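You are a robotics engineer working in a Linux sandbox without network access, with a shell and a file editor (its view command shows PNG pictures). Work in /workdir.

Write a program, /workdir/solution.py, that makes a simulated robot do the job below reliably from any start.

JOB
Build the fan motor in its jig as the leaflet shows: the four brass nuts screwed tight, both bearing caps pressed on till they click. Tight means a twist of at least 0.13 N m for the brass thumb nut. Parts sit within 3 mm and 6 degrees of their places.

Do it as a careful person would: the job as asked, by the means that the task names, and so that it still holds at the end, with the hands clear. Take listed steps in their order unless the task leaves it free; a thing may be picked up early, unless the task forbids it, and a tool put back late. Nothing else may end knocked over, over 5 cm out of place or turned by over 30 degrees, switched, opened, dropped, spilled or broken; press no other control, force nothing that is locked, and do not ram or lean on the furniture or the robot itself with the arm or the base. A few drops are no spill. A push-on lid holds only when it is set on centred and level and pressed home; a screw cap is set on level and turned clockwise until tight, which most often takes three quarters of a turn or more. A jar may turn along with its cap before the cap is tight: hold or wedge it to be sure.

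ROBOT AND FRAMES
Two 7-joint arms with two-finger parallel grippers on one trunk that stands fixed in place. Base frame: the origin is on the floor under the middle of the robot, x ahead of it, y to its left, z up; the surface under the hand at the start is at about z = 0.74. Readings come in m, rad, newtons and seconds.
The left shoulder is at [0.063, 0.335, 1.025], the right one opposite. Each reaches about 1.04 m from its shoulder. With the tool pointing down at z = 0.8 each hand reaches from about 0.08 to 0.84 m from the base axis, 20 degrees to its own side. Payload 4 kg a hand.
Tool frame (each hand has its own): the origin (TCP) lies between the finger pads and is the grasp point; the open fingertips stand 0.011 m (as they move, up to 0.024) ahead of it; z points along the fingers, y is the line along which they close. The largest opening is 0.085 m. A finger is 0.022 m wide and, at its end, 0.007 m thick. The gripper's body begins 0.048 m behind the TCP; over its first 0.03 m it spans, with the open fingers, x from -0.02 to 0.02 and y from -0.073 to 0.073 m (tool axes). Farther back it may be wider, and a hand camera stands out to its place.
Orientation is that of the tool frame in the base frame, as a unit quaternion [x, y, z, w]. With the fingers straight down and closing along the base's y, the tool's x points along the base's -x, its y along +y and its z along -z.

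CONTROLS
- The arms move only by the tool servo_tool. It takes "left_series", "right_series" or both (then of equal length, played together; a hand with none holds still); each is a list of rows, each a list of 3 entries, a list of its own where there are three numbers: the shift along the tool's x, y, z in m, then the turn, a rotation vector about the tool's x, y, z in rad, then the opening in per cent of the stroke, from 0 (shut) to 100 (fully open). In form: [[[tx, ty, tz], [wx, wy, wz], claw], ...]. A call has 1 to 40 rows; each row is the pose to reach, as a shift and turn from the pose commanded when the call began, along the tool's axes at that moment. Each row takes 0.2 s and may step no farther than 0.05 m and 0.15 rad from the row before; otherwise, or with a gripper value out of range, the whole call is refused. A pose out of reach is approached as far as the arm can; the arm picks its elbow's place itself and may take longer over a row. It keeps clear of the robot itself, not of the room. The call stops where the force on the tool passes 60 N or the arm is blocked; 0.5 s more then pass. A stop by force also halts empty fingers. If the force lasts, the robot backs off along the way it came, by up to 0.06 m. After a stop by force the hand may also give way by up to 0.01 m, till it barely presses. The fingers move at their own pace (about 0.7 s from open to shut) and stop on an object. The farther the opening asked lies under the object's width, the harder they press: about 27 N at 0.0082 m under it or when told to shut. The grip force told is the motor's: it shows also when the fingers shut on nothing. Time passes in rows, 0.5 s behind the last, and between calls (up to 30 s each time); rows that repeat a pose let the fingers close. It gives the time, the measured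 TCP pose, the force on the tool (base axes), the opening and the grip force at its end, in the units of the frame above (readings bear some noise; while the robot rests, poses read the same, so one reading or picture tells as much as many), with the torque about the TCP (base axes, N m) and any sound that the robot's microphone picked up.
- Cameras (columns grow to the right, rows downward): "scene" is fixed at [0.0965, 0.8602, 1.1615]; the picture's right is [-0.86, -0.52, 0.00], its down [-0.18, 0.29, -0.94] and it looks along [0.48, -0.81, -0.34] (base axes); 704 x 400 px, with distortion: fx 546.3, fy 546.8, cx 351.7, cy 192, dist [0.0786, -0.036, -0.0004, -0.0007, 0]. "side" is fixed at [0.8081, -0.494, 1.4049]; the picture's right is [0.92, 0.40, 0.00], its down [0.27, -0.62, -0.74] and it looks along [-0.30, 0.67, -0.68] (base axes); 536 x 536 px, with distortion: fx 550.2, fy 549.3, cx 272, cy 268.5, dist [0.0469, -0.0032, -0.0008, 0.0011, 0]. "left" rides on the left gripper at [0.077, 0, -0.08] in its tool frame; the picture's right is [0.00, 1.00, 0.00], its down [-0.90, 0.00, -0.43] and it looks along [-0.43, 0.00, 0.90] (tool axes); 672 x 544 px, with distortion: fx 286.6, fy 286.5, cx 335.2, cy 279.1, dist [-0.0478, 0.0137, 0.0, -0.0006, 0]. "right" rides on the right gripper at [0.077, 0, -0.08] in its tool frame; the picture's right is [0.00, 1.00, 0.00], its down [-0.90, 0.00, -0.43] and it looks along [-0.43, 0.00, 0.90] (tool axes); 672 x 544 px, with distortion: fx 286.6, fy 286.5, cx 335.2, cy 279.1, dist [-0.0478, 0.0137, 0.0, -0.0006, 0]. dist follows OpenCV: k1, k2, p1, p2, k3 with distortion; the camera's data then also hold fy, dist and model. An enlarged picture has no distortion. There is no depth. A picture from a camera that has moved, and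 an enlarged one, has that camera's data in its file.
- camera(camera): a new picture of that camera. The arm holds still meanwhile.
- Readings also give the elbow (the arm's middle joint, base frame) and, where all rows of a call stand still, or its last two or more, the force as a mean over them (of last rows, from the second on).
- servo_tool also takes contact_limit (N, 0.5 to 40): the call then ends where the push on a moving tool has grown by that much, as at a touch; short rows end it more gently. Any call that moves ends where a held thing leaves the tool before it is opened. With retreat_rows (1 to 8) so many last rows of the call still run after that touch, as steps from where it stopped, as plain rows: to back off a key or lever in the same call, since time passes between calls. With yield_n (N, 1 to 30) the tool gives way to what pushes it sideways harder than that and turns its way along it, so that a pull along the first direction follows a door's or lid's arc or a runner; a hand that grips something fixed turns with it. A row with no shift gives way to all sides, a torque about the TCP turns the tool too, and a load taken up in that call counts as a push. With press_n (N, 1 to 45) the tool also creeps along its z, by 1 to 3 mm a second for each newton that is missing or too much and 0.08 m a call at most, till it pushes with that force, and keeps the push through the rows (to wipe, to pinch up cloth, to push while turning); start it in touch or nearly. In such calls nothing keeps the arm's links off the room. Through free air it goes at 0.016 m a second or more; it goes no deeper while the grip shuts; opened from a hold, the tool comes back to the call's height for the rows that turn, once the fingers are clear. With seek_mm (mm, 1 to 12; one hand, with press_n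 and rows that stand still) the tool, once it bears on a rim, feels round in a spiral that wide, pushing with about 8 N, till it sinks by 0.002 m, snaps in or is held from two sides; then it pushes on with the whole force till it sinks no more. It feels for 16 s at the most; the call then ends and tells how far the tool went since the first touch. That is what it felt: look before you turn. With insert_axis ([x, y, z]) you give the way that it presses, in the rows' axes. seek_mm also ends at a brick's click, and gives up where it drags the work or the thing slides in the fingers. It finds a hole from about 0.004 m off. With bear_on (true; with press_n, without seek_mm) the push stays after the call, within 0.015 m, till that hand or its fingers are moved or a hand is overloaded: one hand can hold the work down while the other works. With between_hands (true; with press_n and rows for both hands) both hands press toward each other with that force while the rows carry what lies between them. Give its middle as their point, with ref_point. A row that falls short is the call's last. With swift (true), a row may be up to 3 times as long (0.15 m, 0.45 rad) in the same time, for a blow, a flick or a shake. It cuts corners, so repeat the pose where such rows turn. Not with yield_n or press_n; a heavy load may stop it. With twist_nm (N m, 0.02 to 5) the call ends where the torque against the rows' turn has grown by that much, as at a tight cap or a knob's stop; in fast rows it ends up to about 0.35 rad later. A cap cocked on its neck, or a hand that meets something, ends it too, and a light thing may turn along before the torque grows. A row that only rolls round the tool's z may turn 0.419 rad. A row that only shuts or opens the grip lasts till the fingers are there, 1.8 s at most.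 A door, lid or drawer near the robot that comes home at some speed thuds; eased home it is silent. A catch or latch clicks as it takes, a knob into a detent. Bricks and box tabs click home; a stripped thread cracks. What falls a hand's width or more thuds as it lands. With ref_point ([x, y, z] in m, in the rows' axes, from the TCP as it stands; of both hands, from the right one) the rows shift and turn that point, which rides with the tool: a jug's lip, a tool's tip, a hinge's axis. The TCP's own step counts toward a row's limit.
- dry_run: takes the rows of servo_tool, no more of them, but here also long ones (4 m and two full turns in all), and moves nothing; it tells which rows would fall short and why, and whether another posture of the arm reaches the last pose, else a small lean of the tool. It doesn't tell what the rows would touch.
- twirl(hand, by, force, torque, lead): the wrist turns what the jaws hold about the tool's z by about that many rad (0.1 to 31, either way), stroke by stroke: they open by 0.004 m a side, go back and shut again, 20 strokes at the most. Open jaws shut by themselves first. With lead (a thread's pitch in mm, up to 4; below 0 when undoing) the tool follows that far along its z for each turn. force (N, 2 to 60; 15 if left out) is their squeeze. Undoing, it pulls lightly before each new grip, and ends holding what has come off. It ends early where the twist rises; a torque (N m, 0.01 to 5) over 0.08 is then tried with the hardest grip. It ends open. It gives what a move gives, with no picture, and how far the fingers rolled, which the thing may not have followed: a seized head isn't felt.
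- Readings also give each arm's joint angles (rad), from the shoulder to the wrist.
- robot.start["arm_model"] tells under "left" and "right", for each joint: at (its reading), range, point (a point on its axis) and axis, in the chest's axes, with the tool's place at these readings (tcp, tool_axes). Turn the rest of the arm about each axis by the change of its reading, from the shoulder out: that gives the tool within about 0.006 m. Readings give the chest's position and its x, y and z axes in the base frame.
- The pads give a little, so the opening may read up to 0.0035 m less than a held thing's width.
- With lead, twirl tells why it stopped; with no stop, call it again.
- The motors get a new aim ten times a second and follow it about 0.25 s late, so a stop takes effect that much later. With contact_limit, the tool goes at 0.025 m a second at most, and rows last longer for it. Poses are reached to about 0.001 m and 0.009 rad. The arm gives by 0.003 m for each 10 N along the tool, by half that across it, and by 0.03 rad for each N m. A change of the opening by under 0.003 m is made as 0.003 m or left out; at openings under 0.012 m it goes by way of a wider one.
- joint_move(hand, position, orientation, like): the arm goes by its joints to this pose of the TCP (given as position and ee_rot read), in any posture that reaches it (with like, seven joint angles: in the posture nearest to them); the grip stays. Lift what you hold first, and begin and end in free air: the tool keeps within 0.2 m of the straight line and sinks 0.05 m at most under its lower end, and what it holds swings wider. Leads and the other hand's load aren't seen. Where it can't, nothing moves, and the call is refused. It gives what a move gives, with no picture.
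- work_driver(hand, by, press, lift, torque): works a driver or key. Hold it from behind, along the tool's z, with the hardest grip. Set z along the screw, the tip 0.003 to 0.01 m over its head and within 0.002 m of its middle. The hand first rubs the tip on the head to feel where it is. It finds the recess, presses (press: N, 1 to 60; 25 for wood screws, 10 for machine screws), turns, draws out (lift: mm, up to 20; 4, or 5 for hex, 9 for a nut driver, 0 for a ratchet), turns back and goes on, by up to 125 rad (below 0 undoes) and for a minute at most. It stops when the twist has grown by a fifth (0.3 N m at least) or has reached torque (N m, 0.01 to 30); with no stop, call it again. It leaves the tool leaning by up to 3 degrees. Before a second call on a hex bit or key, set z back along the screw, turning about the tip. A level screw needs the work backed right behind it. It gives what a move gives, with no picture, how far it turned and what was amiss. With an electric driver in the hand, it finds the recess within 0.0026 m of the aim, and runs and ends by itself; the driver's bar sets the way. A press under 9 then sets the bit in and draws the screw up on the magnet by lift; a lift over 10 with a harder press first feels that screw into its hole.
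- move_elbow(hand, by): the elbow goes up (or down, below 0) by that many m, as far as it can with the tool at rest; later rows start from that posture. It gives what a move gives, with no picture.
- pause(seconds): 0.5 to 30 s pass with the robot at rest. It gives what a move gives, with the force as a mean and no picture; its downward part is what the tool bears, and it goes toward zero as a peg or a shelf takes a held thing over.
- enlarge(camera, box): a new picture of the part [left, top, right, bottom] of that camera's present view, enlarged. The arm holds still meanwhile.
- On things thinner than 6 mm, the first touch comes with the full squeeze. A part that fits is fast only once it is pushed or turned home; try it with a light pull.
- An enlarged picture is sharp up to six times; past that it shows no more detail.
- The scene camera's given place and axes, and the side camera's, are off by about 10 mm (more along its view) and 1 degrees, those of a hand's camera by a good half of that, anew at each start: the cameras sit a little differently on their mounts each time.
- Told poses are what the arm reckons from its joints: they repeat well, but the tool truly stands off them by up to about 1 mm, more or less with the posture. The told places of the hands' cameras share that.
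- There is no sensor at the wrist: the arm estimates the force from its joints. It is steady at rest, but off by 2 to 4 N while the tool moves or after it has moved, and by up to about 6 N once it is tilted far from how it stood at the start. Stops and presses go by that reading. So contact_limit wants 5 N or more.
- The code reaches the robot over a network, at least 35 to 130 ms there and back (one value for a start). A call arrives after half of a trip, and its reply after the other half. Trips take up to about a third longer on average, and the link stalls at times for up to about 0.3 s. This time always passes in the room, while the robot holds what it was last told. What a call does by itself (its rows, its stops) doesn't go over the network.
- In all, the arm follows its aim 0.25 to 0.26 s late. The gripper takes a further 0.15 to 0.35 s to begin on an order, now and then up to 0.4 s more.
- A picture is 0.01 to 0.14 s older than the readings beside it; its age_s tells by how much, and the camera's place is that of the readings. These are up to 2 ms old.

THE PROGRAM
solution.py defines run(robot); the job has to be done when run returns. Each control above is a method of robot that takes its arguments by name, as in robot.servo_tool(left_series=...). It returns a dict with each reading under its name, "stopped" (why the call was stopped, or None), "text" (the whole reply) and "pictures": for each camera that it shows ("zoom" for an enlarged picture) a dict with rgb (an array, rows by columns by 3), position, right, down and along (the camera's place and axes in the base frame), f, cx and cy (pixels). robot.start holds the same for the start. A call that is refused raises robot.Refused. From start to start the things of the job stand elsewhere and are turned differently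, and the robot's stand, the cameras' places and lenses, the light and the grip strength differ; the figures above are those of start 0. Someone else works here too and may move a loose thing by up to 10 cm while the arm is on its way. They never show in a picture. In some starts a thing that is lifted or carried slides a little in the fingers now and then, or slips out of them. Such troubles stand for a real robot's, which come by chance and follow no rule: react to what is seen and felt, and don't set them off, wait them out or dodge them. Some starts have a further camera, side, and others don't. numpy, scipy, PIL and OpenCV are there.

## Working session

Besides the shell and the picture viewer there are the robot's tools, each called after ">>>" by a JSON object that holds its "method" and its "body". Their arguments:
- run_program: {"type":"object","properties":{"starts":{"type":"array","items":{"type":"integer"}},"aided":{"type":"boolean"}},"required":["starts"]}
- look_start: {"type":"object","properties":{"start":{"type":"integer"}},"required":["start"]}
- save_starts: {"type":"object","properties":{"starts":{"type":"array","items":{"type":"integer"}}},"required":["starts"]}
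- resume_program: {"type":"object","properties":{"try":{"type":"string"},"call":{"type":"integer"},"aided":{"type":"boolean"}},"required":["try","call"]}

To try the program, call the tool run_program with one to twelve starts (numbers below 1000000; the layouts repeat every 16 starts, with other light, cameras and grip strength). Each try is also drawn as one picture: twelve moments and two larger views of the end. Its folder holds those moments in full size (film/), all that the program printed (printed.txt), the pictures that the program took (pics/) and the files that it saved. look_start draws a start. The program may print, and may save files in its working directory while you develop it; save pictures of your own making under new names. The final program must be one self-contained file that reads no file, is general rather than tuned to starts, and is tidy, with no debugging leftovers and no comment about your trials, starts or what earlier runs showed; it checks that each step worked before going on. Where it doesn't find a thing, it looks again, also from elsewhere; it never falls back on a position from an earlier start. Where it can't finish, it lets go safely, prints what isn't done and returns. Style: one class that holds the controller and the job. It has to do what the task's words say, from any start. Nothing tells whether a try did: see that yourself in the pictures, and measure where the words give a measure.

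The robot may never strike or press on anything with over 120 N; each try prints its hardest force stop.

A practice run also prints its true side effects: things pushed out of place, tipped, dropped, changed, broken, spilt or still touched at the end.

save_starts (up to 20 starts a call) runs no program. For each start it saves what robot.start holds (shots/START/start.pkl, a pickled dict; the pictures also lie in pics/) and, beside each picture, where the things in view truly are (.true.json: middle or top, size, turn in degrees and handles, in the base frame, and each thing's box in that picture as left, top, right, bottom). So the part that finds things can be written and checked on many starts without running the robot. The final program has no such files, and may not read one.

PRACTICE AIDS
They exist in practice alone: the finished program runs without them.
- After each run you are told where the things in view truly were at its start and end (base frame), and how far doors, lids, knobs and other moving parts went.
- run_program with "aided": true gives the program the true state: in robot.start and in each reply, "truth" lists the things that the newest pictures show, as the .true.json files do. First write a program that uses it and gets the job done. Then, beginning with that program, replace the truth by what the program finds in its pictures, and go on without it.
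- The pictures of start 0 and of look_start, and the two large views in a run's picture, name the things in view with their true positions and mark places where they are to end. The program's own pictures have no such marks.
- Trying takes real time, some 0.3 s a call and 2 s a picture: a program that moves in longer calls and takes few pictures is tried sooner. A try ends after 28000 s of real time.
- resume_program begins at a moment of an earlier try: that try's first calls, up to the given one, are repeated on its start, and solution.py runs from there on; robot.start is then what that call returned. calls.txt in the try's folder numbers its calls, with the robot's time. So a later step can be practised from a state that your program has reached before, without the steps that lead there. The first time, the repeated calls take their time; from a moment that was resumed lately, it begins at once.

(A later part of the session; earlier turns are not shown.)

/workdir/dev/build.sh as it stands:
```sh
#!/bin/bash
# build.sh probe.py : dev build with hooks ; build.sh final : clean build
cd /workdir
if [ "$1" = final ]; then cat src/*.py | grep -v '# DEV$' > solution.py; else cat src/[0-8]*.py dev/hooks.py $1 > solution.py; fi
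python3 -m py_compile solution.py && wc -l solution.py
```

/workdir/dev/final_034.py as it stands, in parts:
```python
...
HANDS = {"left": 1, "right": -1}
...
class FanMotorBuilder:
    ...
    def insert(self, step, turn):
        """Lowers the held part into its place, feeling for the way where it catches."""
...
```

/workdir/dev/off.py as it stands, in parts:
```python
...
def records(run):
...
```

>>> {"method": "run_program", "body": {"starts": [400,401,402,403,404,405,406,407,408,409,410,414]}}

```text
start 400: the program ran to its end; ended at 1191 s after 548 calls; force stops 0; side effects: none; picture: runs/034_start400/film.png
truly, at the start (base frame, m): studded end bell middle [0.603, 0.317, 0.78], turned 72.0 degrees; front end bell middle [0.664, -0.09, 0.756], turned 160.0 degrees; sleeve bearing middle [0.47, 0.419, 0.748], turned 164.0 degrees; felt oil ring middle [0.441, 0.346, 0.744], turned -23.0 degrees; sleeve bearing middle [0.408, 0.113, 0.748], turned 24.0 degrees; felt oil ring middle [0.451, 0.044, 0.744], turned 92.0 degrees; wound stator middle [0.573, 0.195, 0.758], turned -82.0 degrees; motor rotor middle [0.506, -0.168, 0.799], turned -69.0 degrees; nylon spacer middle [0.653, 0.015, 0.745], turned -45.0 degrees; thrust ring middle [0.502, 0.132, 0.744], turned 68.0 degrees; oil slinger middle [0.451, 0.225, 0.744], turned 56.0 degrees; blue bearing cap middle [0.655, 0.153, 0.745], turned 19.0 degrees; black bearing cap middle [0.38, 0.214, 0.745], turned -22.0 degrees; brass thumb nut middle [0.495, 0.083, 0.745], turned 37.0 degrees; brass thumb nut middle [0.637, -0.197, 0.745], turned -43.0 degrees; brass thumb nut middle [0.384, -0.124, 0.745], turned 160.0 degrees
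truly, at the end (base frame, m): studded end bell middle [0.58, 0.08, 0.796], turned 88.0 degrees; front end bell middle [0.581, 0.08, 0.818], turned 88.0 degrees; sleeve bearing middle [0.58, 0.08, 0.768], turned 120.0 degrees; felt oil ring middle [0.581, 0.08, 0.839], turned -44.0 degrees; sleeve bearing middle [0.581, 0.08, 0.834], turned 17.0 degrees; felt oil ring middle [0.58, 0.08, 0.773], turned 118.0 degrees; wound stator middle [0.581, 0.08, 0.794], turned -2.0 degrees; motor rotor middle [0.58, 0.08, 0.807], turned -48.0 degrees; nylon spacer middle [0.58, 0.08, 0.809], turned -35.0 degrees; thrust ring middle [0.58, 0.08, 0.817], turned 43.0 degrees; oil slinger middle [0.581, 0.08, 0.849], turned 3.0 degrees; blue bearing cap middle [0.58, 0.08, 0.774], turned -7.0 degrees; black bearing cap middle [0.581, 0.08, 0.84], turned -24.0 degrees; brass thumb nut middle [0.608, 0.05, 0.831], turned -173.0 degrees; brass thumb nut middle [0.61, 0.108, 0.831], turned -45.0 degrees; brass thumb nut middle [0.55, 0.052, 0.831], turned 149.0 degrees
Trying again: the fingers did not get round the front bell.
The fan motor is built.

start 401: the program ran to its end; ended at 1194 s after 523 calls; force stops 0; side effects: none; picture: runs/034_start401/film.png
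truly, at the start (base frame, m): studded end bell middle [0.689, 0.164, 0.78], turned 63.0 degrees; front end bell middle [0.704, -0.175, 0.756], turned -9.0 degrees; sleeve bearing middle [0.709, 0.077, 0.748], turned 92.0 degrees; felt oil ring middle [0.522, 0.239, 0.744], turned 47.0 degrees; sleeve bearing middle [0.495, -0.124, 0.748], turned 60.0 degrees; felt oil ring middle [0.468, -0.194, 0.744], turned -84.0 degrees; wound stator middle [0.471, 0.113, 0.758], turned 142.0 degrees; motor rotor middle [0.438, -0.012, 0.799], turned -117.0 degrees; nylon spacer middle [0.509, 0.018, 0.745], turned 87.0 degrees; thrust ring middle [0.667, 0.329, 0.744], turned -34.0 degrees; oil slinger middle [0.538, 0.283, 0.744], turned 173.0 degrees; blue bearing cap middle [0.602, 0.265, 0.745], turned -108.0 degrees; black bearing cap middle [0.757, 0.068, 0.745], turned 70.0 degrees; brass thumb nut middle [0.545, -0.097, 0.745], turned -140.0 degrees; brass thumb nut middle [0.734, -0.083, 0.745], turned 0.0 degrees; brass thumb nut middle [0.522, -0.321, 0.745], turned 171.0 degrees
truly, at the end (base frame, m): studded end bell middle [0.63, -0.02, 0.796], turned 88.0 degrees; front end bell middle [0.631, -0.02, 0.818], turned -2.0 degrees; sleeve bearing middle [0.631, -0.02, 0.834], turned 63.0 degrees; felt oil ring middle [0.631, -0.02, 0.839], turned 23.0 degrees; sleeve bearing middle [0.63, -0.02, 0.768], turned 34.0 degrees; felt oil ring middle [0.63, -0.02, 0.773], turned -105.0 degrees; wound stator middle [0.631, -0.02, 0.794], turned 88.0 degrees; motor rotor middle [0.631, -0.02, 0.807], turned -108.0 degrees; nylon spacer middle [0.63, -0.02, 0.809], turned 44.0 degrees; thrust ring middle [0.63, -0.02, 0.817], turned -69.0 degrees; oil slinger middle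 [0.63, -0.02, 0.849], turned 149.0 degrees; blue bearing cap middle [0.63, -0.02, 0.774], turned -103.0 degrees; black bearing cap middle [0.631, -0.02, 0.84], turned 56.0 degrees; brass thumb nut middle [0.602, 0.01, 0.831], turned 168.0 degrees; brass thumb nut middle [0.658, -0.05, 0.831], turned -59.0 degrees; brass thumb nut middle [0.66, 0.008, 0.831], turned 179.0 degrees
The fan motor is built.

start 402: the program ran to its end; ended at 1277 s after 550 calls; force stops 0; side effects: none; picture: runs/034_start402/film.png
truly, at the start (base frame, m): studded end bell middle [0.723, 0.16, 0.78], turned 132.0 degrees; front end bell middle [0.71, -0.133, 0.756], turned 172.0 degrees; sleeve bearing middle [0.466, -0.097, 0.748], turned 96.0 degrees; felt oil ring middle [0.562, 0.105, 0.744], turned -94.0 degrees; sleeve bearing middle [0.488, 0.181, 0.748], turned -83.0 degrees; felt oil ring middle [0.617, -0.296, 0.744], turned 60.0 degrees; wound stator middle [0.455, 0.247, 0.758], turned -3.0 degrees; motor rotor middle [0.483, 0.125, 0.799], turned 16.0 degrees; nylon spacer middle [0.546, -0.034, 0.745], turned -73.0 degrees; thrust ring middle [0.623, 0.078, 0.744], turned 176.0 degrees; oil slinger middle [0.541, 0.198, 0.744], turned -2.0 degrees; blue bearing cap middle [0.586, 0.191, 0.745], turned -104.0 degrees; black bearing cap middle [0.519, 0.015, 0.745], turned 87.0 degrees; brass thumb nut middle [0.487, -0.177, 0.745], turned 109.0 degrees; brass thumb nut middle [0.592, -0.109, 0.745], turned 170.0 degrees; brass thumb nut middle [0.763, -0.014, 0.745], turned -8.0 degrees
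truly, at the end (base frame, m): studded end bell middle [0.63, -0.02, 0.796], turned 178.0 degrees; front end bell middle [0.63, -0.019, 0.818], turned 178.0 degrees; sleeve bearing middle [0.631, -0.019, 0.768], turned 58.0 degrees; felt oil ring middle [0.63, -0.019, 0.773], turned -130.0 degrees; sleeve bearing middle [0.63, -0.019, 0.834], turned -102.0 degrees; felt oil ring middle [0.63, -0.019, 0.839], turned 84.0 degrees; wound stator middle [0.631, -0.019, 0.794], turned -2.0 degrees; motor rotor middle [0.631, -0.019, 0.807], turned 2.0 degrees; nylon spacer middle [0.631, -0.019, 0.809], turned 49.0 degrees; thrust ring middle [0.631, -0.019, 0.817], turned 163.0 degrees; oil slinger middle [0.631, -0.019, 0.849], turned -14.0 degrees; blue bearing cap middle [0.63, -0.02, 0.774], turned -94.0 degrees; black bearing cap middle [0.63, -0.019, 0.84], turned 81.0 degrees; brass thumb nut middle [0.66, 0.008, 0.831], turned 103.0 degrees; brass thumb nut middle [0.602, 0.01, 0.831], turned -157.0 degrees; brass thumb nut middle [0.658, -0.05, 0.831], turned -62.0 degrees
The fan motor is built.

start 403: the program ran to its end; ended at 1280 s after 574 calls; force stops 0; side effects: none; picture: runs/034_start403/film.png
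truly, at the start (base frame, m): studded end bell middle [0.734, 0.184, 0.78], turned 13.0 degrees; front end bell middle [0.715, -0.23, 0.756], turned 21.0 degrees; sleeve bearing middle [0.696, 0.281, 0.748], turned -141.0 degrees; felt oil ring middle [0.781, -0.001, 0.744], turned -108.0 degrees; sleeve bearing middle [0.631, 0.306, 0.748], turned 40.0 degrees; felt oil ring middle [0.488, -0.213, 0.744], turned -29.0 degrees; wound stator middle [0.605, 0.192, 0.758], turned 125.0 degrees; motor rotor middle [0.618, -0.267, 0.799], turned 161.0 degrees; nylon spacer middle [0.662, -0.054, 0.745], turned -107.0 degrees; thrust ring middle [0.457, 0.037, 0.744], turned 83.0 degrees; oil slinger middle [0.739, 0.389, 0.744], turned 154.0 degrees; blue bearing cap middle [0.591, 0.087, 0.745], turned 102.0 degrees; black bearing cap middle [0.568, -0.071, 0.745], turned 110.0 degrees; brass thumb nut middle [0.857, -0.221, 0.745], turned 31.0 degrees; brass thumb nut middle [0.556, -0.128, 0.745], turned -54.0 degrees; brass thumb nut middle [0.776, -0.06, 0.745], turned -87.0 degrees
truly, at the end (base frame, m): studded end bell middle [0.68, 0.03, 0.796], turned -2.0 degrees; front end bell middle [0.68, 0.031, 0.818], turned -2.0 degrees; sleeve bearing middle [0.68, 0.031, 0.768], turned -166.0 degrees; felt oil ring middle [0.68, 0.031, 0.839], turned -77.0 degrees; sleeve bearing middle [0.68, 0.031, 0.834], turned 6.0 degrees; felt oil ring middle [0.68, 0.03, 0.773], turned 9.0 degrees; wound stator middle [0.68, 0.03, 0.794], turned 178.0 degrees; motor rotor middle [0.68, 0.031, 0.807], turned -180.0 degrees; nylon spacer middle [0.68, 0.031, 0.809], turned -30.0 degrees; thrust ring middle [0.68, 0.031, 0.817], turned 60.0 degrees; oil slinger middle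 [0.68, 0.031, 0.849], turned 141.0 degrees; blue bearing cap middle [0.68, 0.03, 0.774], turned 124.0 degrees; black bearing cap middle [0.68, 0.031, 0.84], turned 116.0 degrees; brass thumb nut middle [0.708, 0.0, 0.831], turned -30.0 degrees; brass thumb nut middle [0.71, 0.058, 0.831], turned -25.0 degrees; brass thumb nut middle [0.652, 0.06, 0.831], turned -148.0 degrees
Trying again: the nut is no longer where it was seen.
The fan motor is built.

start 404: the program ran to its end; ended at 1213 s after 530 calls; force stops 0; side effects: none; picture: runs/034_start404/film.png
truly, at the start (base frame, m): studded end bell middle [0.699, 0.011, 0.78], turned 15.0 degrees; front end bell middle [0.64, -0.396, 0.756], turned 11.0 degrees; sleeve bearing middle [0.535, -0.13, 0.748], turned 113.0 degrees; felt oil ring middle [0.53, 0.005, 0.744], turned 51.0 degrees; sleeve bearing middle [0.704, 0.126, 0.748], turned 143.0 degrees; felt oil ring middle [0.666, -0.203, 0.744], turned 38.0 degrees; wound stator middle [0.481, 0.104, 0.758], turned -94.0 degrees; motor rotor middle [0.6, -0.16, 0.799], turned -93.0 degrees; nylon spacer middle [0.485, -0.103, 0.745], turned 144.0 degrees; thrust ring middle [0.619, 0.015, 0.744], turned -134.0 degrees; oil slinger middle [0.601, -0.059, 0.744], turned -75.0 degrees; blue bearing cap middle [0.719, 0.192, 0.745], turned 79.0 degrees; black bearing cap middle [0.733, -0.215, 0.745], turned 29.0 degrees; brass thumb nut middle [0.721, -0.416, 0.745], turned -122.0 degrees; brass thumb nut middle [0.756, -0.144, 0.745], turned 0.0 degrees; brass thumb nut middle [0.772, -0.075, 0.745], turned -110.0 degrees
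truly, at the end (base frame, m): studded end bell middle [0.68, -0.12, 0.796], turned -2.0 degrees; front end bell middle [0.681, -0.119, 0.818], turned 88.0 degrees; sleeve bearing middle [0.68, -0.12, 0.768], turned 89.0 degrees; felt oil ring middle [0.68, -0.12, 0.773], turned 16.0 degrees; sleeve bearing middle [0.68, -0.12, 0.834], turned 118.0 degrees; felt oil ring middle [0.68, -0.12, 0.839], turned 156.0 degrees; wound stator middle [0.68, -0.12, 0.794], turned -92.0 degrees; motor rotor middle [0.68, -0.12, 0.807], turned -95.0 degrees; nylon spacer middle [0.68, -0.12, 0.809], turned 131.0 degrees; thrust ring middle [0.68, -0.119, 0.817], turned -148.0 degrees; oil slinger middle [0.68, -0.12, 0.849], turned -45.0 degrees; blue bearing cap middle [0.68, -0.12, 0.774], turned 14.0 degrees; black bearing cap middle [0.681, -0.119, 0.84], turned 94.0 degrees; brass thumb nut middle [0.65, -0.148, 0.831], turned -105.0 degrees; brass thumb nut middle [0.652, -0.09, 0.831], turned -37.0 degrees; brass thumb nut middle [0.708, -0.15, 0.831], turned 172.0 degrees
The fan motor is built.

start 405: the program ran to its end; ended at 1173 s after 528 calls; force stops 0; side effects: none; picture: runs/034_start405/film.png
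truly, at the start (base frame, m): studded end bell middle [0.772, 0.169, 0.78], turned -26.0 degrees; front end bell middle [0.725, -0.155, 0.756], turned 165.0 degrees; sleeve bearing middle [0.612, 0.064, 0.748], turned 126.0 degrees; felt oil ring middle [0.547, -0.018, 0.744], turned -60.0 degrees; sleeve bearing middle [0.776, -0.049, 0.748], turned -27.0 degrees; felt oil ring middle [0.526, 0.076, 0.744], turned 114.0 degrees; wound stator middle [0.593, 0.21, 0.758], turned -77.0 degrees; motor rotor middle [0.623, -0.276, 0.799], turned -96.0 degrees; nylon spacer middle [0.436, 0.092, 0.745], turned -104.0 degrees; thrust ring middle [0.685, 0.282, 0.744], turned -118.0 degrees; oil slinger middle [0.519, 0.175, 0.744], turned -93.0 degrees; blue bearing cap middle [0.734, 0.326, 0.745], turned 140.0 degrees; black bearing cap middle [0.763, -0.315, 0.745], turned -163.0 degrees; brass thumb nut middle [0.546, -0.302, 0.745], turned -164.0 degrees; brass thumb nut middle [0.446, -0.053, 0.745], turned 21.0 degrees; brass thumb nut middle [0.519, -0.245, 0.745], turned 55.0 degrees
truly, at the end (base frame, m): studded end bell middle [0.63, -0.02, 0.796], turned 1.0 degrees; front end bell middle [0.631, -0.02, 0.818], turned -179.0 degrees; sleeve bearing middle [0.631, -0.02, 0.768], turned 40.0 degrees; felt oil ring middle [0.631, -0.02, 0.839], turned 72.0 degrees; sleeve bearing middle [0.631, -0.02, 0.834], turned -19.0 degrees; felt oil ring middle [0.63, -0.02, 0.773], turned 73.0 degrees; wound stator middle [0.63, -0.02, 0.794], turned -89.0 degrees; motor rotor middle [0.631, -0.02, 0.807], turned -61.0 degrees; nylon spacer middle [0.631, -0.02, 0.809], turned -137.0 degrees; thrust ring middle [0.631, -0.02, 0.817], turned -150.0 degrees;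 oil slinger middle [0.631, -0.02, 0.849], turned -107.0 degrees; blue bearing cap middle [0.63, -0.02, 0.774], turned 139.0 degrees; black bearing cap middle [0.631, -0.02, 0.84], turned -140.0 degrees; brass thumb nut middle [0.602, -0.049, 0.831], turned -164.0 degrees; brass thumb nut middle [0.659, 0.01, 0.831], turned -3.0 degrees; brass thumb nut middle [0.601, 0.009, 0.831], turned 4.0 degrees
The fan motor is built.

start 406: the program ran to its end; ended at 1255 s after 547 calls; force stops 0; side effects: none; picture: runs/034_start406/film.png
truly, at the start (base frame, m): studded end bell middle [0.561, 0.169, 0.78], turned 11.0 degrees; front end bell middle [0.777, -0.052, 0.756], turned 50.0 degrees; sleeve bearing middle [0.589, -0.049, 0.748], turned -10.0 degrees; felt oil ring middle [0.706, 0.121, 0.744], turned 133.0 degrees; sleeve bearing middle [0.653, 0.152, 0.748], turned 83.0 degrees; felt oil ring middle [0.512, 0.052, 0.744], turned -82.0 degrees; wound stator middle [0.804, 0.314, 0.758], turned -90.0 degrees; motor rotor middle [0.582, 0.017, 0.799], turned -169.0 degrees; nylon spacer middle [0.515, 0.273, 0.745], turned 60.0 degrees; thrust ring middle [0.628, 0.269, 0.744], turned -17.0 degrees; oil slinger middle [0.719, 0.338, 0.744], turned 0.0 degrees; blue bearing cap middle [0.497, -0.18, 0.745], turned 19.0 degrees; black bearing cap middle [0.832, -0.207, 0.745], turned -100.0 degrees; brass thumb nut middle [0.532, -0.127, 0.745], turned -54.0 degrees; brass thumb nut middle [0.521, -0.025, 0.745], turned -6.0 degrees; brass thumb nut middle [0.701, -0.201, 0.745], turned -93.0 degrees
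truly, at the end (base frame, m): studded end bell middle [0.68, 0.03, 0.796], turned -2.0 degrees; front end bell middle [0.681, 0.03, 0.818], turned 88.0 degrees; sleeve bearing middle [0.68, 0.03, 0.834], turned -14.0 degrees; felt oil ring middle [0.681, 0.03, 0.839], turned 24.0 degrees; sleeve bearing middle [0.68, 0.03, 0.768], turned 79.0 degrees; felt oil ring middle [0.68, 0.03, 0.773], turned -79.0 degrees; wound stator middle [0.681, 0.03, 0.794], turned -92.0 degrees; motor rotor middle [0.68, 0.03, 0.807], turned -159.0 degrees; nylon spacer middle [0.681, 0.029, 0.809], turned -165.0 degrees; thrust ring middle [0.681, 0.03, 0.817], turned -30.0 degrees; oil slinger middle [0.68, 0.03, 0.849], turned -24.0 degrees; blue bearing cap middle [0.68, 0.03, 0.774], turned 64.0 degrees; black bearing cap middle [0.681, 0.03, 0.84], turned -80.0 degrees; brass thumb nut middle [0.71, 0.058, 0.831], turned -19.0 degrees; brass thumb nut middle [0.652, 0.06, 0.831], turned -28.0 degrees; brass thumb nut middle [0.65, 0.002, 0.831], turned -98.0 degrees
Trying again: the spacer slipped out of the fingers.
The fan motor is built.

start 407: the program ran to its end; ended at 1197 s after 530 calls; force stops 0; side effects: none; picture: runs/034_start407/film.png
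truly, at the start (base frame, m): studded end bell middle [0.744, 0.1, 0.78], turned -103.0 degrees; front end bell middle [0.749, -0.363, 0.756], turned -156.0 degrees; sleeve bearing middle [0.76, -0.02, 0.748], turned 105.0 degrees; felt oil ring middle [0.674, -0.028, 0.744], turned -132.0 degrees; sleeve bearing middle [0.584, -0.151, 0.748], turned -28.0 degrees; felt oil ring middle [0.924, -0.354, 0.744], turned 160.0 degrees; wound stator middle [0.533, 0.025, 0.758], turned -159.0 degrees; motor rotor middle [0.509, -0.371, 0.799], turned -141.0 degrees; nylon spacer middle [0.817, 0.198, 0.745], turned -57.0 degrees; thrust ring middle [0.615, 0.059, 0.744], turned 26.0 degrees; oil slinger middle [0.674, 0.032, 0.744], turned 91.0 degrees; blue bearing cap middle [0.509, 0.191, 0.745], turned 65.0 degrees; black bearing cap middle [0.544, -0.224, 0.745], turned 93.0 degrees; brass thumb nut middle [0.608, -0.191, 0.745], turned 46.0 degrees; brass thumb nut middle [0.583, -0.104, 0.745], turned 143.0 degrees; brass thumb nut middle [0.715, -0.203, 0.745], turned 178.0 degrees
truly, at the end (base frame, m): studded end bell middle [0.68, -0.12, 0.796], turned -92.0 degrees; front end bell middle [0.681, -0.12, 0.818], turned 178.0 degrees; sleeve bearing middle [0.681, -0.119, 0.834], turned 88.0 degrees; felt oil ring middle [0.68, -0.12, 0.773], turned 143.0 degrees; sleeve bearing middle [0.68, -0.119, 0.768], turned -37.0 degrees; felt oil ring middle [0.681, -0.12, 0.839], turned -177.0 degrees; wound stator middle [0.68, -0.119, 0.794], turned 178.0 degrees; motor rotor middle [0.681, -0.119, 0.807], turned -121.0 degrees; nylon spacer middle [0.68, -0.119, 0.809], turned -49.0 degrees; thrust ring middle [0.68, -0.119, 0.817], turned 11.0 degrees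; oil slinger middle [0.681, -0.119, 0.849], turned 76.0 degrees; blue bearing cap middle [0.68, -0.12, 0.774], turned 42.0 degrees; black bearing cap middle [0.681, -0.12, 0.84], turned 86.0 degrees; brass thumb nut middle [0.652, -0.09, 0.831], turned -18.0 degrees; brass thumb nut middle [0.71, -0.092, 0.831], turned 121.0 degrees; brass thumb nut middle [0.708, -0.15, 0.831], turned -129.0 degrees
The fan motor is built.

start 408: the program ran to its end; ended at 1372 s after 657 calls; force stops 0; side effects: none; picture: runs/034_start408/film.png
truly, at the start (base frame, m): studded end bell middle [0.624, 0.043, 0.78], turned -116.0 degrees; front end bell middle [0.605, -0.181, 0.756], turned 105.0 degrees; sleeve bearing middle [0.378, 0.153, 0.748], turned 99.0 degrees; felt oil ring middle [0.5, 0.233, 0.744], turned 27.0 degrees; sleeve bearing middle [0.424, -0.071, 0.748], turned -98.0 degrees; felt oil ring middle [0.402, -0.147, 0.744], turned -69.0 degrees; wound stator middle [0.509, 0.154, 0.758], turned 11.0 degrees; motor rotor middle [0.61, -0.381, 0.799], turned -40.0 degrees; nylon spacer middle [0.403, 0.28, 0.745], turned 166.0 degrees; thrust ring middle [0.55, 0.251, 0.744], turned 100.0 degrees; oil slinger middle [0.447, 0.029, 0.744], turned -66.0 degrees; blue bearing cap middle [0.309, 0.073, 0.745], turned 128.0 degrees; black bearing cap middle [0.345, -0.116, 0.745], turned 52.0 degrees; brass thumb nut middle [0.632, -0.268, 0.745], turned -121.0 degrees; brass thumb nut middle [0.42, -0.303, 0.745], turned -91.0 degrees; brass thumb nut middle [0.393, -0.018, 0.745], turned 84.0 degrees
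truly, at the end (base frame, m): studded end bell middle [0.53, -0.07, 0.796], turned -92.0 degrees; front end bell middle [0.53, -0.069, 0.818], turned 88.0 degrees; sleeve bearing middle [0.53, -0.07, 0.834], turned -122.0 degrees; felt oil ring middle [0.53, -0.07, 0.773], turned -32.0 degrees; sleeve bearing middle [0.53, -0.07, 0.768], turned -121.0 degrees; felt oil ring middle [0.53, -0.069, 0.839], turned -51.0 degrees; wound stator middle [0.531, -0.069, 0.794], turned -2.0 degrees; motor rotor middle [0.53, -0.07, 0.807], turned -7.0 degrees; nylon spacer middle [0.53, -0.07, 0.809], turned 130.0 degrees; thrust ring middle [0.53, -0.07, 0.817], turned 65.0 degrees; oil slinger middle [0.531, -0.069, 0.849], turned -77.0 degrees; blue bearing cap middle [0.53, -0.07, 0.774], turned 133.0 degrees; black bearing cap middle [0.53, -0.069, 0.84], turned 47.0 degrees; brass thumb nut middle [0.502, -0.04, 0.831], turned -169.0 degrees; brass thumb nut middle [0.558, -0.099, 0.831], turned -126.0 degrees; brass thumb nut middle [0.56, -0.041, 0.831], turned 54.0 degrees
Trying again: the spacer slipped out of the fingers.
Trying again: the front bell is no longer where it was seen.
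Trying again: the bearing slipped out of the fingers.
The fan motor is built.

start 409: the program ran to its end; ended at 1115 s after 511 calls; force stops 0; side effects: none; picture: runs/034_start409/film.png
truly, at the start (base frame, m): studded end bell middle [0.732, 0.271, 0.78], turned 80.0 degrees; front end bell middle [0.597, 0.102, 0.756], turned -95.0 degrees; sleeve bearing middle [0.623, 0.267, 0.748], turned -29.0 degrees; felt oil ring middle [0.463, -0.018, 0.744], turned -146.0 degrees; sleeve bearing middle [0.497, -0.108, 0.748], turned -151.0 degrees; felt oil ring middle [0.721, 0.052, 0.744], turned 30.0 degrees; wound stator middle [0.482, 0.074, 0.758], turned -117.0 degrees; motor rotor middle [0.511, -0.288, 0.799], turned 44.0 degrees; nylon spacer middle [0.425, 0.174, 0.745], turned 126.0 degrees; thrust ring middle [0.381, -0.052, 0.744], turned 40.0 degrees; oil slinger middle [0.393, 0.264, 0.744], turned -34.0 degrees; blue bearing cap middle [0.491, 0.272, 0.745], turned -106.0 degrees; black bearing cap middle [0.642, -0.103, 0.745], turned 33.0 degrees; brass thumb nut middle [0.426, -0.072, 0.745], turned -171.0 degrees; brass thumb nut middle [0.711, -0.159, 0.745], turned 145.0 degrees; brass thumb nut middle [0.612, -0.161, 0.745], turned 89.0 degrees
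truly, at the end (base frame, m): studded end bell middle [0.58, -0.02, 0.796], turned 88.0 degrees; front end bell middle [0.58, -0.019, 0.818], turned 178.0 degrees; sleeve bearing middle [0.58, -0.019, 0.768], turned -32.0 degrees; felt oil ring middle [0.58, -0.02, 0.773], turned 178.0 degrees; sleeve bearing middle [0.581, -0.019, 0.834], turned 178.0 degrees; felt oil ring middle [0.581, -0.019, 0.839], turned 9.0 degrees; wound stator middle [0.58, -0.02, 0.794], turned -92.0 degrees; motor rotor middle [0.581, -0.019, 0.807], turned 75.0 degrees; nylon spacer middle [0.581, -0.019, 0.809], turned 101.0 degrees; thrust ring middle [0.581, -0.019, 0.817], turned 50.0 degrees; oil slinger middle [0.58, -0.019, 0.849], turned -58.0 degrees; blue bearing cap middle [0.58, -0.02, 0.774], turned -99.0 degrees; black bearing cap middle [0.58, -0.019, 0.84], turned 107.0 degrees; brass thumb nut middle [0.552, 0.01, 0.831], turned 173.0 degrees; brass thumb nut middle [0.55, -0.048, 0.831], turned 145.0 degrees; brass thumb nut middle [0.61, 0.008, 0.831], turned 74.0 degrees
The fan motor is built.

start 410: the program ran to its end; ended at 1187 s after 524 calls; force stops 0; side effects: none; picture: runs/034_start410/film.png
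truly, at the start (base frame, m): studded end bell middle [0.628, 0.123, 0.78], turned 99.0 degrees; front end bell middle [0.607, -0.174, 0.756], turned -63.0 degrees; sleeve bearing middle [0.405, -0.059, 0.748], turned -81.0 degrees; felt oil ring middle [0.364, 0.027, 0.744], turned -40.0 degrees; sleeve bearing middle [0.431, -0.103, 0.748], turned 53.0 degrees; felt oil ring middle [0.339, -0.202, 0.744], turned 118.0 degrees; wound stator middle [0.371, 0.216, 0.758], turned -91.0 degrees; motor rotor middle [0.612, -0.027, 0.799], turned -57.0 degrees; nylon spacer middle [0.521, 0.095, 0.745], turned -168.0 degrees; thrust ring middle [0.418, 0.043, 0.744], turned 117.0 degrees; oil slinger middle [0.503, 0.145, 0.744], turned 171.0 degrees; blue bearing cap middle [0.641, 0.261, 0.745], turned 155.0 degrees; black bearing cap middle [0.402, -0.201, 0.745], turned 110.0 degrees; brass thumb nut middle [0.331, -0.05, 0.745], turned -143.0 degrees; brass thumb nut middle [0.333, -0.114, 0.745], turned 132.0 degrees; brass thumb nut middle [0.352, -0.297, 0.745], turned 180.0 degrees
truly, at the end (base frame, m): studded end bell middle [0.53, -0.02, 0.796], turned 88.0 degrees; front end bell middle [0.53, -0.02, 0.818], turned -92.0 degrees; sleeve bearing middle [0.531, -0.02, 0.834], turned -80.0 degrees; felt oil ring middle [0.531, -0.02, 0.839], turned -32.0 degrees; sleeve bearing middle [0.531, -0.02, 0.768], turned 28.0 degrees; felt oil ring middle [0.53, -0.02, 0.773], turned 100.0 degrees; wound stator middle [0.53, -0.02, 0.794], turned -93.0 degrees; motor rotor middle [0.531, -0.02, 0.807], turned -59.0 degrees; nylon spacer middle [0.531, -0.02, 0.809], turned 167.0 degrees; thrust ring middle [0.531, -0.02, 0.817], turned 107.0 degrees; oil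 slinger middle [0.531, -0.02, 0.849], turned 159.0 degrees; blue bearing cap middle [0.53, -0.02, 0.774], turned 163.0 degrees; black bearing cap middle [0.53, -0.02, 0.84], turned 130.0 degrees; brass thumb nut middle [0.56, 0.008, 0.831], turned -178.0 degrees; brass thumb nut middle [0.5, -0.048, 0.831], turned 115.0 degrees; brass thumb nut middle [0.558, -0.05, 0.831], turned -168.0 degrees
The fan motor is built.

start 414: the program ran to its end; ended at 1242 s after 603 calls; force stops 0; side effects: none; picture: runs/034_start414/film.png
truly, at the start (base frame, m): studded end bell middle [0.751, 0.109, 0.78], turned -56.0 degrees; front end bell middle [0.736, -0.2, 0.756], turned 168.0 degrees; sleeve bearing middle [0.656, 0.298, 0.748], turned -126.0 degrees; felt oil ring middle [0.577, -0.041, 0.744], turned -4.0 degrees; sleeve bearing middle [0.662, -0.294, 0.748], turned 52.0 degrees; felt oil ring middle [0.732, -0.298, 0.744], turned 0.0 degrees; wound stator middle [0.61, 0.131, 0.758], turned 116.0 degrees; motor rotor middle [0.79, -0.293, 0.799], turned 164.0 degrees; nylon spacer middle [0.582, 0.014, 0.745], turned -140.0 degrees; thrust ring middle [0.77, 0.284, 0.744], turned 132.0 degrees; oil slinger middle [0.665, 0.227, 0.744], turned -61.0 degrees; blue bearing cap middle [0.525, 0.135, 0.745], turned 83.0 degrees; black bearing cap middle [0.542, -0.242, 0.745], turned 163.0 degrees; brass thumb nut middle [0.604, -0.111, 0.745], turned 80.0 degrees; brass thumb nut middle [0.623, -0.254, 0.745], turned -93.0 degrees; brass thumb nut middle [0.802, -0.067, 0.745], turned 140.0 degrees
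truly, at the end (base frame, m): studded end bell middle [0.68, -0.02, 0.796], turned -2.0 degrees; front end bell middle [0.68, -0.02, 0.818], turned 178.0 degrees; sleeve bearing middle [0.681, -0.02, 0.834], turned 178.0 degrees; felt oil ring middle [0.68, -0.02, 0.773], turned -46.0 degrees; sleeve bearing middle [0.681, -0.02, 0.768], turned 58.0 degrees; felt oil ring middle [0.681, -0.02, 0.839], turned 29.0 degrees; wound stator middle [0.681, -0.02, 0.794], turned 88.0 degrees; motor rotor middle [0.681, -0.02, 0.807], turned -175.0 degrees; nylon spacer middle [0.68, -0.02, 0.809], turned -164.0 degrees; thrust ring middle [0.681, -0.02, 0.817], turned 98.0 degrees; oil slinger middle [0.681, -0.02, 0.849], turned -85.0 degrees; blue bearing cap middle [0.68, -0.02, 0.774], turned 41.0 degrees; black bearing cap middle [0.68, -0.02, 0.84], turned -177.0 degrees; brass thumb nut middle [0.65, -0.048, 0.831], turned 14.0 degrees; brass thumb nut middle [0.71, 0.008, 0.831], turned -137.0 degrees; brass thumb nut middle [0.652, 0.01, 0.831], turned 54.0 degrees
Trying again: the thrust ring slid in the fingers as it was lifted.
The fan motor is built.
```

```bash
cd /workdir; ls runs/034_start400; grep -n twirl runs/034_start400/calls.txt | cut -c1-400 | head -12; cat start0/pics/000_side.json | head -c 600; ls start0/pics shots/0 shots/0/pics
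```

```text
calls.txt
film
film.png
pics
printed.txt
solution.py
296:296 567.8 s twirl
298:298 580.6 s twirl
351:351 719.5 s twirl
353:353 734.0 s twirl
407:407 872.0 s twirl
409:409 881.5 s twirl
411:411 897.8 s twirl
465:465 1051.8 s twirl
467:467 1065.6 s twirl
{"position": [0.8081, -0.494, 1.4049], "right": [0.9155, 0.4024, 0.0], "down": [0.2721, -0.6191, -0.7366], "along": [-0.2964, 0.6744, -0.6763], "f": 550.2, "cx": 272.0, "cy": 268.5, "fy": 549.3, "dist": [0.0469, -0.0032, -0.0008, 0.0011, 0], "model": "radial", "age_s": 0.078}shots/0:
pics
start.pkl

shots/0/pics:
000_left.json
000_left.png
000_left.true.json
000_right.json
000_right.png
000_right.true.json
000_scene.json
000_scene.png
000_scene.true.json
000_side.json
000_side.png
000_side.true.json

start0/pics:
000_left.json
000_left.png
000_right.json
000_right.png
000_scene.json
000_scene.png
000_side.json
000_side.png
```

View /workdir/runs/034_start408/film.png

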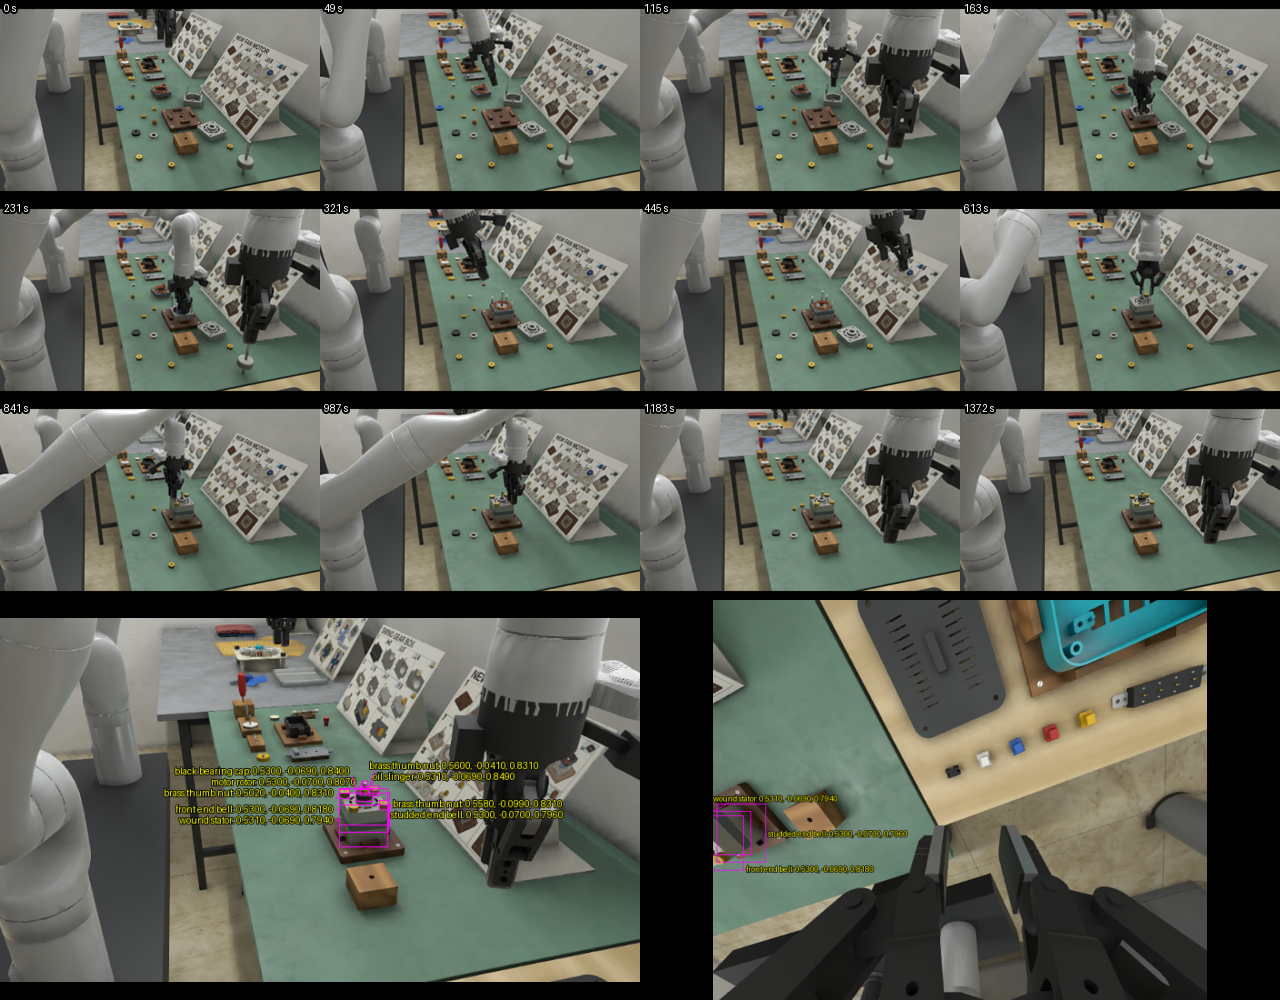

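```bash
cd /workdir && sed -n 175,235p runs/034_start400/calls.txt | awk '{printf "%s:%s:%s ", $1,$2,substr($4,1,3)}'; echo; ls runs/034_start400/pics | head -8; ls runs/034_start400/pics | wc -l; cat dev/mont.py; grep -h -o "'heard': '[^']*'" runs/027_*/log.txt | sort | uniq -c; grep -h "twirl" runs/027_*/log.txt | sed -E 's/^ *>#[0-9]+ //; s/[0-9.]+/N/g' | sort | uniq -c | sort -rn | head; grep -h twirl runs/027_start200/log.txt | head -4; df -h /workdir | tail -1
```

```text
175:304.1:ser 176:305.4:ser 177:305.5:enl 178:307.6:ser 179:309.8:ser 180:309.8:enl 181:310.7:ser 182:312.7:ser 183:313.8:ser 184:315.0:ser 185:315.1:enl 186:316.7:ser 187:319.1:ser 188:319.1:enl 189:320.1:ser 190:321.3:ser 191:327.1:ser 192:328.3:ser 193:329.7:ser 194:329.8:enl 195:331.5:ser 196:335.1:ser 197:336.0:ser 198:338.2:mov 199:342.3:ser 200:342.4:enl 201:343.2:ser 202:344.6:ser 203:345.4:ser 204:346.9:ser 205:350.8:ser 206:353.0:ser 207:358.8:joi 208:361.2:ser 209:361.2:enl 210:361.3:enl 211:361.4:enl 212:361.5:enl 213:363.9:ser 214:364.0:enl 215:364.1:enl 216:364.2:enl 217:364.3:enl 218:372.8:ser 219:375.0:ser 220:375.1:enl 221:377.3:ser 222:377.4:enl 223:380.0:ser 224:380.0:enl 225:383.6:ser 226:383.8:enl 227:387.4:ser 228:387.4:enl 229:390.1:ser 230:390.1:enl 231:393.3:ser 232:393.4:enl 233:394.3:ser 234:396.8:ser 235:398.5:ser 
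000_left.json
000_left.png
000_right.json
000_right.png
000_scene.json
000_scene.png
000_side.json
000_side.png
238
import sys,glob
from PIL import Image,ImageDraw
def mont(fs,out='dev/a.png',cols=4,W=450):
    H=W*544//672
    o=Image.new('RGB',(W*min(cols,len(fs)),H*((len(fs)+cols-1)//cols)))
    for k,f in enumerate(fs):
        im=Image.open(f).convert('RGB'); im.thumbnail((W,H),Image.LANCZOS); ImageDraw.Draw(im).text((3,3),f.split('/')[-1],fill=(255,255,0)); o.paste(im,(W*(k%cols),H*(k//cols)))
    o.save(out)
if __name__=='__main__':
    mont(sys.argv[3:],cols=int(sys.argv[1]),W=int(sys.argv[2]))
     23 'heard': 'snap'
     84 twirl {'fingers rolled': N, 'strokes': N}
     80 twirl {'stopped': 'the twist at the wrist rose to the torque asked for', 'fingers rolled': N, 'strokes': N}
      1 twirl {'stopped': 'the grip shut on nothing', 'fingers rolled': N, 'strokes': N}
   >#302 twirl {'stopped': 'the twist at the wrist rose to the torque asked for', 'fingers rolled': 0.82, 'strokes': 2}
   >#304 twirl {'stopped': 'the twist at the wrist rose to the torque asked for', 'fingers rolled': 0.297, 'strokes': 2}
   >#360 twirl {'stopped': 'the twist at the wrist rose to the torque asked for', 'fingers rolled': 0.297, 'strokes': 2}
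   >#362 twirl {'fingers rolled': 1.501, 'strokes': 3}
/dev/vda        252G  6.5G   75G   8% /
```

```bash
cd /workdir && cat > solution.py <<'E'
def run(robot):
    print(robot.start["text"][:1800])
    robot.camera(camera="scene"); robot.camera(camera="right"); robot.camera(camera="left")
E
```

```text
(no output)
```

>>> {"method": "resume_program", "body": {"try": "034_start400", "call": 202}}

```text
start 400: the program ran to its end; ended at 345 s after 3 calls; force stops 0; side effects: none; picture: runs/035_start400/film.png
truly, at the start (base frame, m): studded end bell middle [0.603, 0.317, 0.78], turned 72.0 degrees; front end bell middle [0.664, -0.09, 0.756], turned 160.0 degrees; sleeve bearing middle [0.47, 0.419, 0.748], turned 164.0 degrees; felt oil ring middle [0.441, 0.346, 0.744], turned -23.0 degrees; sleeve bearing middle [0.408, 0.113, 0.748], turned 24.0 degrees; felt oil ring middle [0.451, 0.044, 0.744], turned 92.0 degrees; wound stator middle [0.573, 0.195, 0.758], turned -82.0 degrees; motor rotor middle [0.506, -0.168, 0.799], turned -69.0 degrees; nylon spacer middle [0.653, 0.015, 0.745], turned -45.0 degrees; thrust ring middle [0.502, 0.132, 0.744], turned 68.0 degrees; oil slinger middle [0.451, 0.225, 0.744], turned 56.0 degrees; blue bearing cap middle [0.655, 0.153, 0.745], turned 19.0 degrees; black bearing cap middle [0.38, 0.214, 0.745], turned -22.0 degrees; brass thumb nut middle [0.495, 0.083, 0.745], turned 37.0 degrees; brass thumb nut middle [0.637, -0.197, 0.745], turned -43.0 degrees; brass thumb nut middle [0.384, -0.124, 0.745], turned 160.0 degrees
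truly, at the end (base frame, m): studded end bell middle [0.58, 0.08, 0.796], turned 90.0 degrees; front end bell middle [0.664, -0.09, 0.756], turned 160.0 degrees; sleeve bearing middle [0.58, 0.079, 0.768], turned 122.0 degrees; felt oil ring middle [0.441, 0.346, 0.744], turned -23.0 degrees; sleeve bearing middle [0.408, 0.113, 0.748], turned 24.0 degrees; felt oil ring middle [0.58, 0.079, 0.773], turned 121.0 degrees; wound stator middle [0.581, 0.08, 0.794], turned 0.0 degrees; motor rotor middle [0.58, 0.079, 0.807], turned -46.0 degrees; nylon spacer middle [0.58, 0.079, 0.809], turned -33.0 degrees; thrust ring middle [0.58, 0.079, 0.817], turned 45.0 degrees; oil slinger middle [0.451, 0.225, 0.744], turned 56.0 degrees; blue bearing cap middle [0.58, 0.08, 0.774], turned -5.0 degrees; black bearing cap middle [0.38, 0.214, 0.745], turned -22.0 degrees; brass thumb nut middle [0.495, 0.083, 0.745], turned 37.0 degrees; brass thumb nut middle [0.637, -0.197, 0.745], turned -43.0 degrees; brass thumb nut middle [0.384, -0.124, 0.745], turned 160.0 degrees
clock: 344.6
left_position: [0.4889, 0.5197, 1.0193]
left_ee_rot: [0.98, 0.2, -0.001, 0.001]
left_ft_force: [1.3, -2.3, -0.4]
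left_torque: [0.45, 0.1, -0.04]
left_grip_width: 0.0237
left_grasp_force: 0.0
left_joint angles: [-0.279, 0.407, 0.211, 1.436, -0.087, 1.311, 0.094]
left_elbow: [0.2189, 0.3821, 1.411]
right_position: [0.6627, -0.0982, 0.7969]
right_ee_rot: [0.984, -0.176, 0.0, -0.001]
right_ft_force: [-1.4, -0.8, 1.1]
right_torque: [0.15, -0.24, 0.14]
right_grip_width: 0.0852
right_grasp_force: 0.2
right_joint angles: [3.061, -1.454, 1.569, 1.009, 1.471, 1.632, -1.288]
right_elbow: [0.4771, -0.3509, 1.08]
right hand out of reach, approached as far as the arm can: row 4 (row 4: joint 1 at its end (1 is at the shoulder); short by 0.006 m and 0.0 rad)
right joints allow a turn about the tool's z of: [1.745, -4.363]
chest position: [0.0, -0.0001, 1.0249]
chest axes: [[1.0, 0.0, 0.0], [0.0, 1.0, 0.0], [0.0, 0.0, 1.0]]
```

```bash
cd /workdir && cp dev/final_034.py solution.py && python3 - <<'E'
import sys,glob; sys.path.insert(0,'dev')
from off import *
for run in sorted(glob.glob('runs/027_*')+glob.glob('runs/031_*')):
    R=[r for r in records(run) if 'clock' in r['reply']]
    out=[]
    for h in HANDS:
        q=np.array([r['reply'][h+'_joint angles'] for r in R]); e=np.array([r['reply'][h+'_elbow'] for r in R])
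        out.append('%s q0 %s | q1 %.1f q2min %.1f q3 %.1f q5 %.1f elb %.2f'%(h[0],q[0,:3].round(1),abs(q[5:,0]).max(),q[5:,1].min(),abs(q[5:,2]).max(),abs(q[5:,4]).max(),e[5:,2].min()))
    print(run[5:],*out,sum(r['name']=='move_elbow' for r in R),sum(r['name']=='joint_move' for r in R),sum(any('out of reach' in k for k in r['reply']) for r in R))
E
```

```text
027_start200 l q0 [ 0.1  0.3 -0.2] | q1 1.2 q2min 0.0 q3 1.3 q5 1.0 elb 1.22 r q0 [0.4 0.3 0.1] | q1 1.1 q2min -0.3 q3 1.5 q5 1.2 elb 1.19 2 0 2
027_start201 l q0 [ 0.3  0.3 -0. ] | q1 1.1 q2min 0.1 q3 1.2 q5 1.0 elb 1.13 r q0 [ 0.1  0.3 -0.3] | q1 1.1 q2min 0.0 q3 1.2 q5 1.1 elb 1.16 0 0 0
027_start202 l q0 [ 0.   0.3 -0.4] | q1 1.2 q2min -0.0 q3 1.2 q5 1.0 elb 1.16 r q0 [ 0.2  0.3 -0.1] | q1 1.2 q2min -0.1 q3 1.2 q5 1.0 elb 1.21 0 0 0
027_start203 l q0 [ 0.1  0.3 -0.2] | q1 1.0 q2min -0.0 q3 1.2 q5 1.0 elb 1.12 r q0 [0.7 0.3 0.5] | q1 1.6 q2min 0.2 q3 1.2 q5 1.0 elb 1.16 1 0 1
027_start204 l q0 [0.4 0.3 0.2] | q1 1.5 q2min 0.0 q3 1.3 q5 1.0 elb 1.16 r q0 [ 0.1  0.3 -0.3] | q1 1.0 q2min -0.0 q3 1.4 q5 1.2 elb 1.13 1 0 1
027_start205 l q0 [0.5 0.3 0.3] | q1 1.0 q2min 0.1 q3 0.9 q5 0.8 elb 1.17 r q0 [0.6 0.3 0.4] | q1 1.0 q2min -0.0 q3 1.4 q5 1.2 elb 1.16 2 0 2
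027_start206 l q0 [0.3 0.3 0. ] | q1 0.7 q2min 0.3 q3 0.5 q5 0.5 elb 1.13 r q0 [ 0.1  0.3 -0.3] | q1 0.8 q2min 0.2 q3 1.1 q5 0.9 elb 1.13 0 0 0
027_start207 l q0 [0.5 0.3 0.2] | q1 1.2 q2min 0.0 q3 1.3 q5 1.1 elb 1.19 r q0 [ 0.2  0.3 -0.1] | q1 1.1 q2min -0.4 q3 1.5 q5 1.2 elb 1.18 0 0 0
027_start211 l q0 [0.3 0.3 0.1] | q1 0.9 q2min 0.2 q3 0.8 q5 0.8 elb 1.12 r q0 [ 0.2  0.3 -0.1] | q1 0.8 q2min 0.1 q3 1.0 q5 0.9 elb 1.12 1 0 1
027_start212 l q0 [0.4 0.3 0.1] | q1 0.8 q2min 0.4 q3 0.3 q5 0.4 elb 1.19 r q0 [-0.   0.3 -0.5] | q1 0.9 q2min 0.1 q3 1.2 q5 1.0 elb 1.13 3 0 3
027_start214 l q0 [ 0.1  0.3 -0.2] | q1 0.8 q2min 0.3 q3 0.9 q5 0.9 elb 1.13 r q0 [0.3 0.3 0. ] | q1 0.8 q2min 0.3 q3 1.0 q5 0.9 elb 1.12 3 0 3
027_start215 l q0 [0.3 0.3 0.1] | q1 0.8 q2min 0.4 q3 0.3 q5 0.5 elb 1.16 r q0 [ 0.1  0.3 -0.3] | q1 0.8 q2min 0.2 q3 1.2 q5 1.1 elb 1.14 3 0 3
031_start300 l q0 [ 0.   0.3 -0.4] | q1 1.1 q2min -0.1 q3 1.2 q5 0.9 elb 1.19 r q0 [0.3 0.3 0. ] | q1 1.5 q2min -0.2 q3 1.2 q5 0.8 elb 1.19 10 0 10
031_start301 l q0 [0.4 0.3 0.2] | q1 1.1 q2min -0.0 q3 1.3 q5 0.9 elb 1.20 r q0 [0.6 0.3 0.4] | q1 1.3 q2min -0.2 q3 0.9 q5 0.7 elb 1.19 4 0 4
031_start302 l q0 [ 0.3  0.3 -0. ] | q1 1.0 q2min 0.1 q3 1.1 q5 0.9 elb 1.12 r q0 [ 0.3  0.3 -0.1] | q1 1.3 q2min 0.0 q3 1.3 q5 1.0 elb 1.13 8 0 8
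031_start303 l q0 [ 0.3  0.3 -0.1] | q1 1.0 q2min -0.3 q3 1.4 q5 0.8 elb 1.22 r q0 [ 0.3  0.3 -0.1] | q1 2.5 q2min -0.6 q3 2.1 q5 0.8 elb 1.22 5 0 5
031_start304 l q0 [0.5 0.3 0.3] | q1 1.5 q2min -0.3 q3 1.2 q5 0.9 elb 1.15 r q0 [0.8 0.4 0.8] | q1 1.7 q2min -0.1 q3 1.4 q5 0.9 elb 1.17 12 0 12
031_start305 l q0 [ 0.1  0.3 -0.3] | q1 1.9 q2min 0.2 q3 1.2 q5 1.1 elb 1.12 r q0 [0.4 0.3 0.1] | q1 1.6 q2min -0.1 q3 1.0 q5 1.5 elb 1.10 9 0 9
031_start306 l q0 [ 0.1  0.3 -0.3] | q1 0.9 q2min -0.0 q3 1.0 q5 0.8 elb 1.18 r q0 [0.3 0.3 0. ] | q1 0.8 q2min -0.1 q3 1.1 q5 0.6 elb 1.13 3 0 3
031_start307 l q0 [0.5 0.3 0.2] | q1 1.0 q2min 0.1 q3 1.2 q5 0.8 elb 1.17 r q0 [ 0.2  0.3 -0.1] | q1 1.0 q2min 0.1 q3 0.9 q5 0.7 elb 1.20 7 0 7
031_start308 l q0 [0.4 0.3 0.1] | q1 0.8 q2min 0.4 q3 0.6 q5 0.6 elb 1.20 r q0 [ 0.2  0.3 -0.2] | q1 1.1 q2min 0.1 q3 0.9 q5 0.7 elb 1.15 1 0 1
031_start309 l q0 [ 0.2  0.3 -0.1] | q1 1.0 q2min -0.0 q3 1.3 q5 1.6 elb 1.10 r q0 [ 0.1  0.3 -0.3] | q1 1.5 q2min -0.1 q3 1.6 q5 1.0 elb 1.17 9 0 9
031_start310 l q0 [0.3 0.3 0. ] | q1 0.8 q2min 0.1 q3 1.0 q5 0.9 elb 1.18 r q0 [0.4 0.3 0.1] | q1 0.9 q2min 0.1 q3 0.6 q5 0.4 elb 1.20 4 0 4
031_start311 l q0 [0.4 0.3 0.1] | q1 0.8 q2min 0.3 q3 0.9 q5 0.7 elb 1.16 r q0 [-0.   0.4 -0.5] | q1 0.8 q2min 0.2 q3 0.7 q5 0.5 elb 1.17 3 0 3
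```

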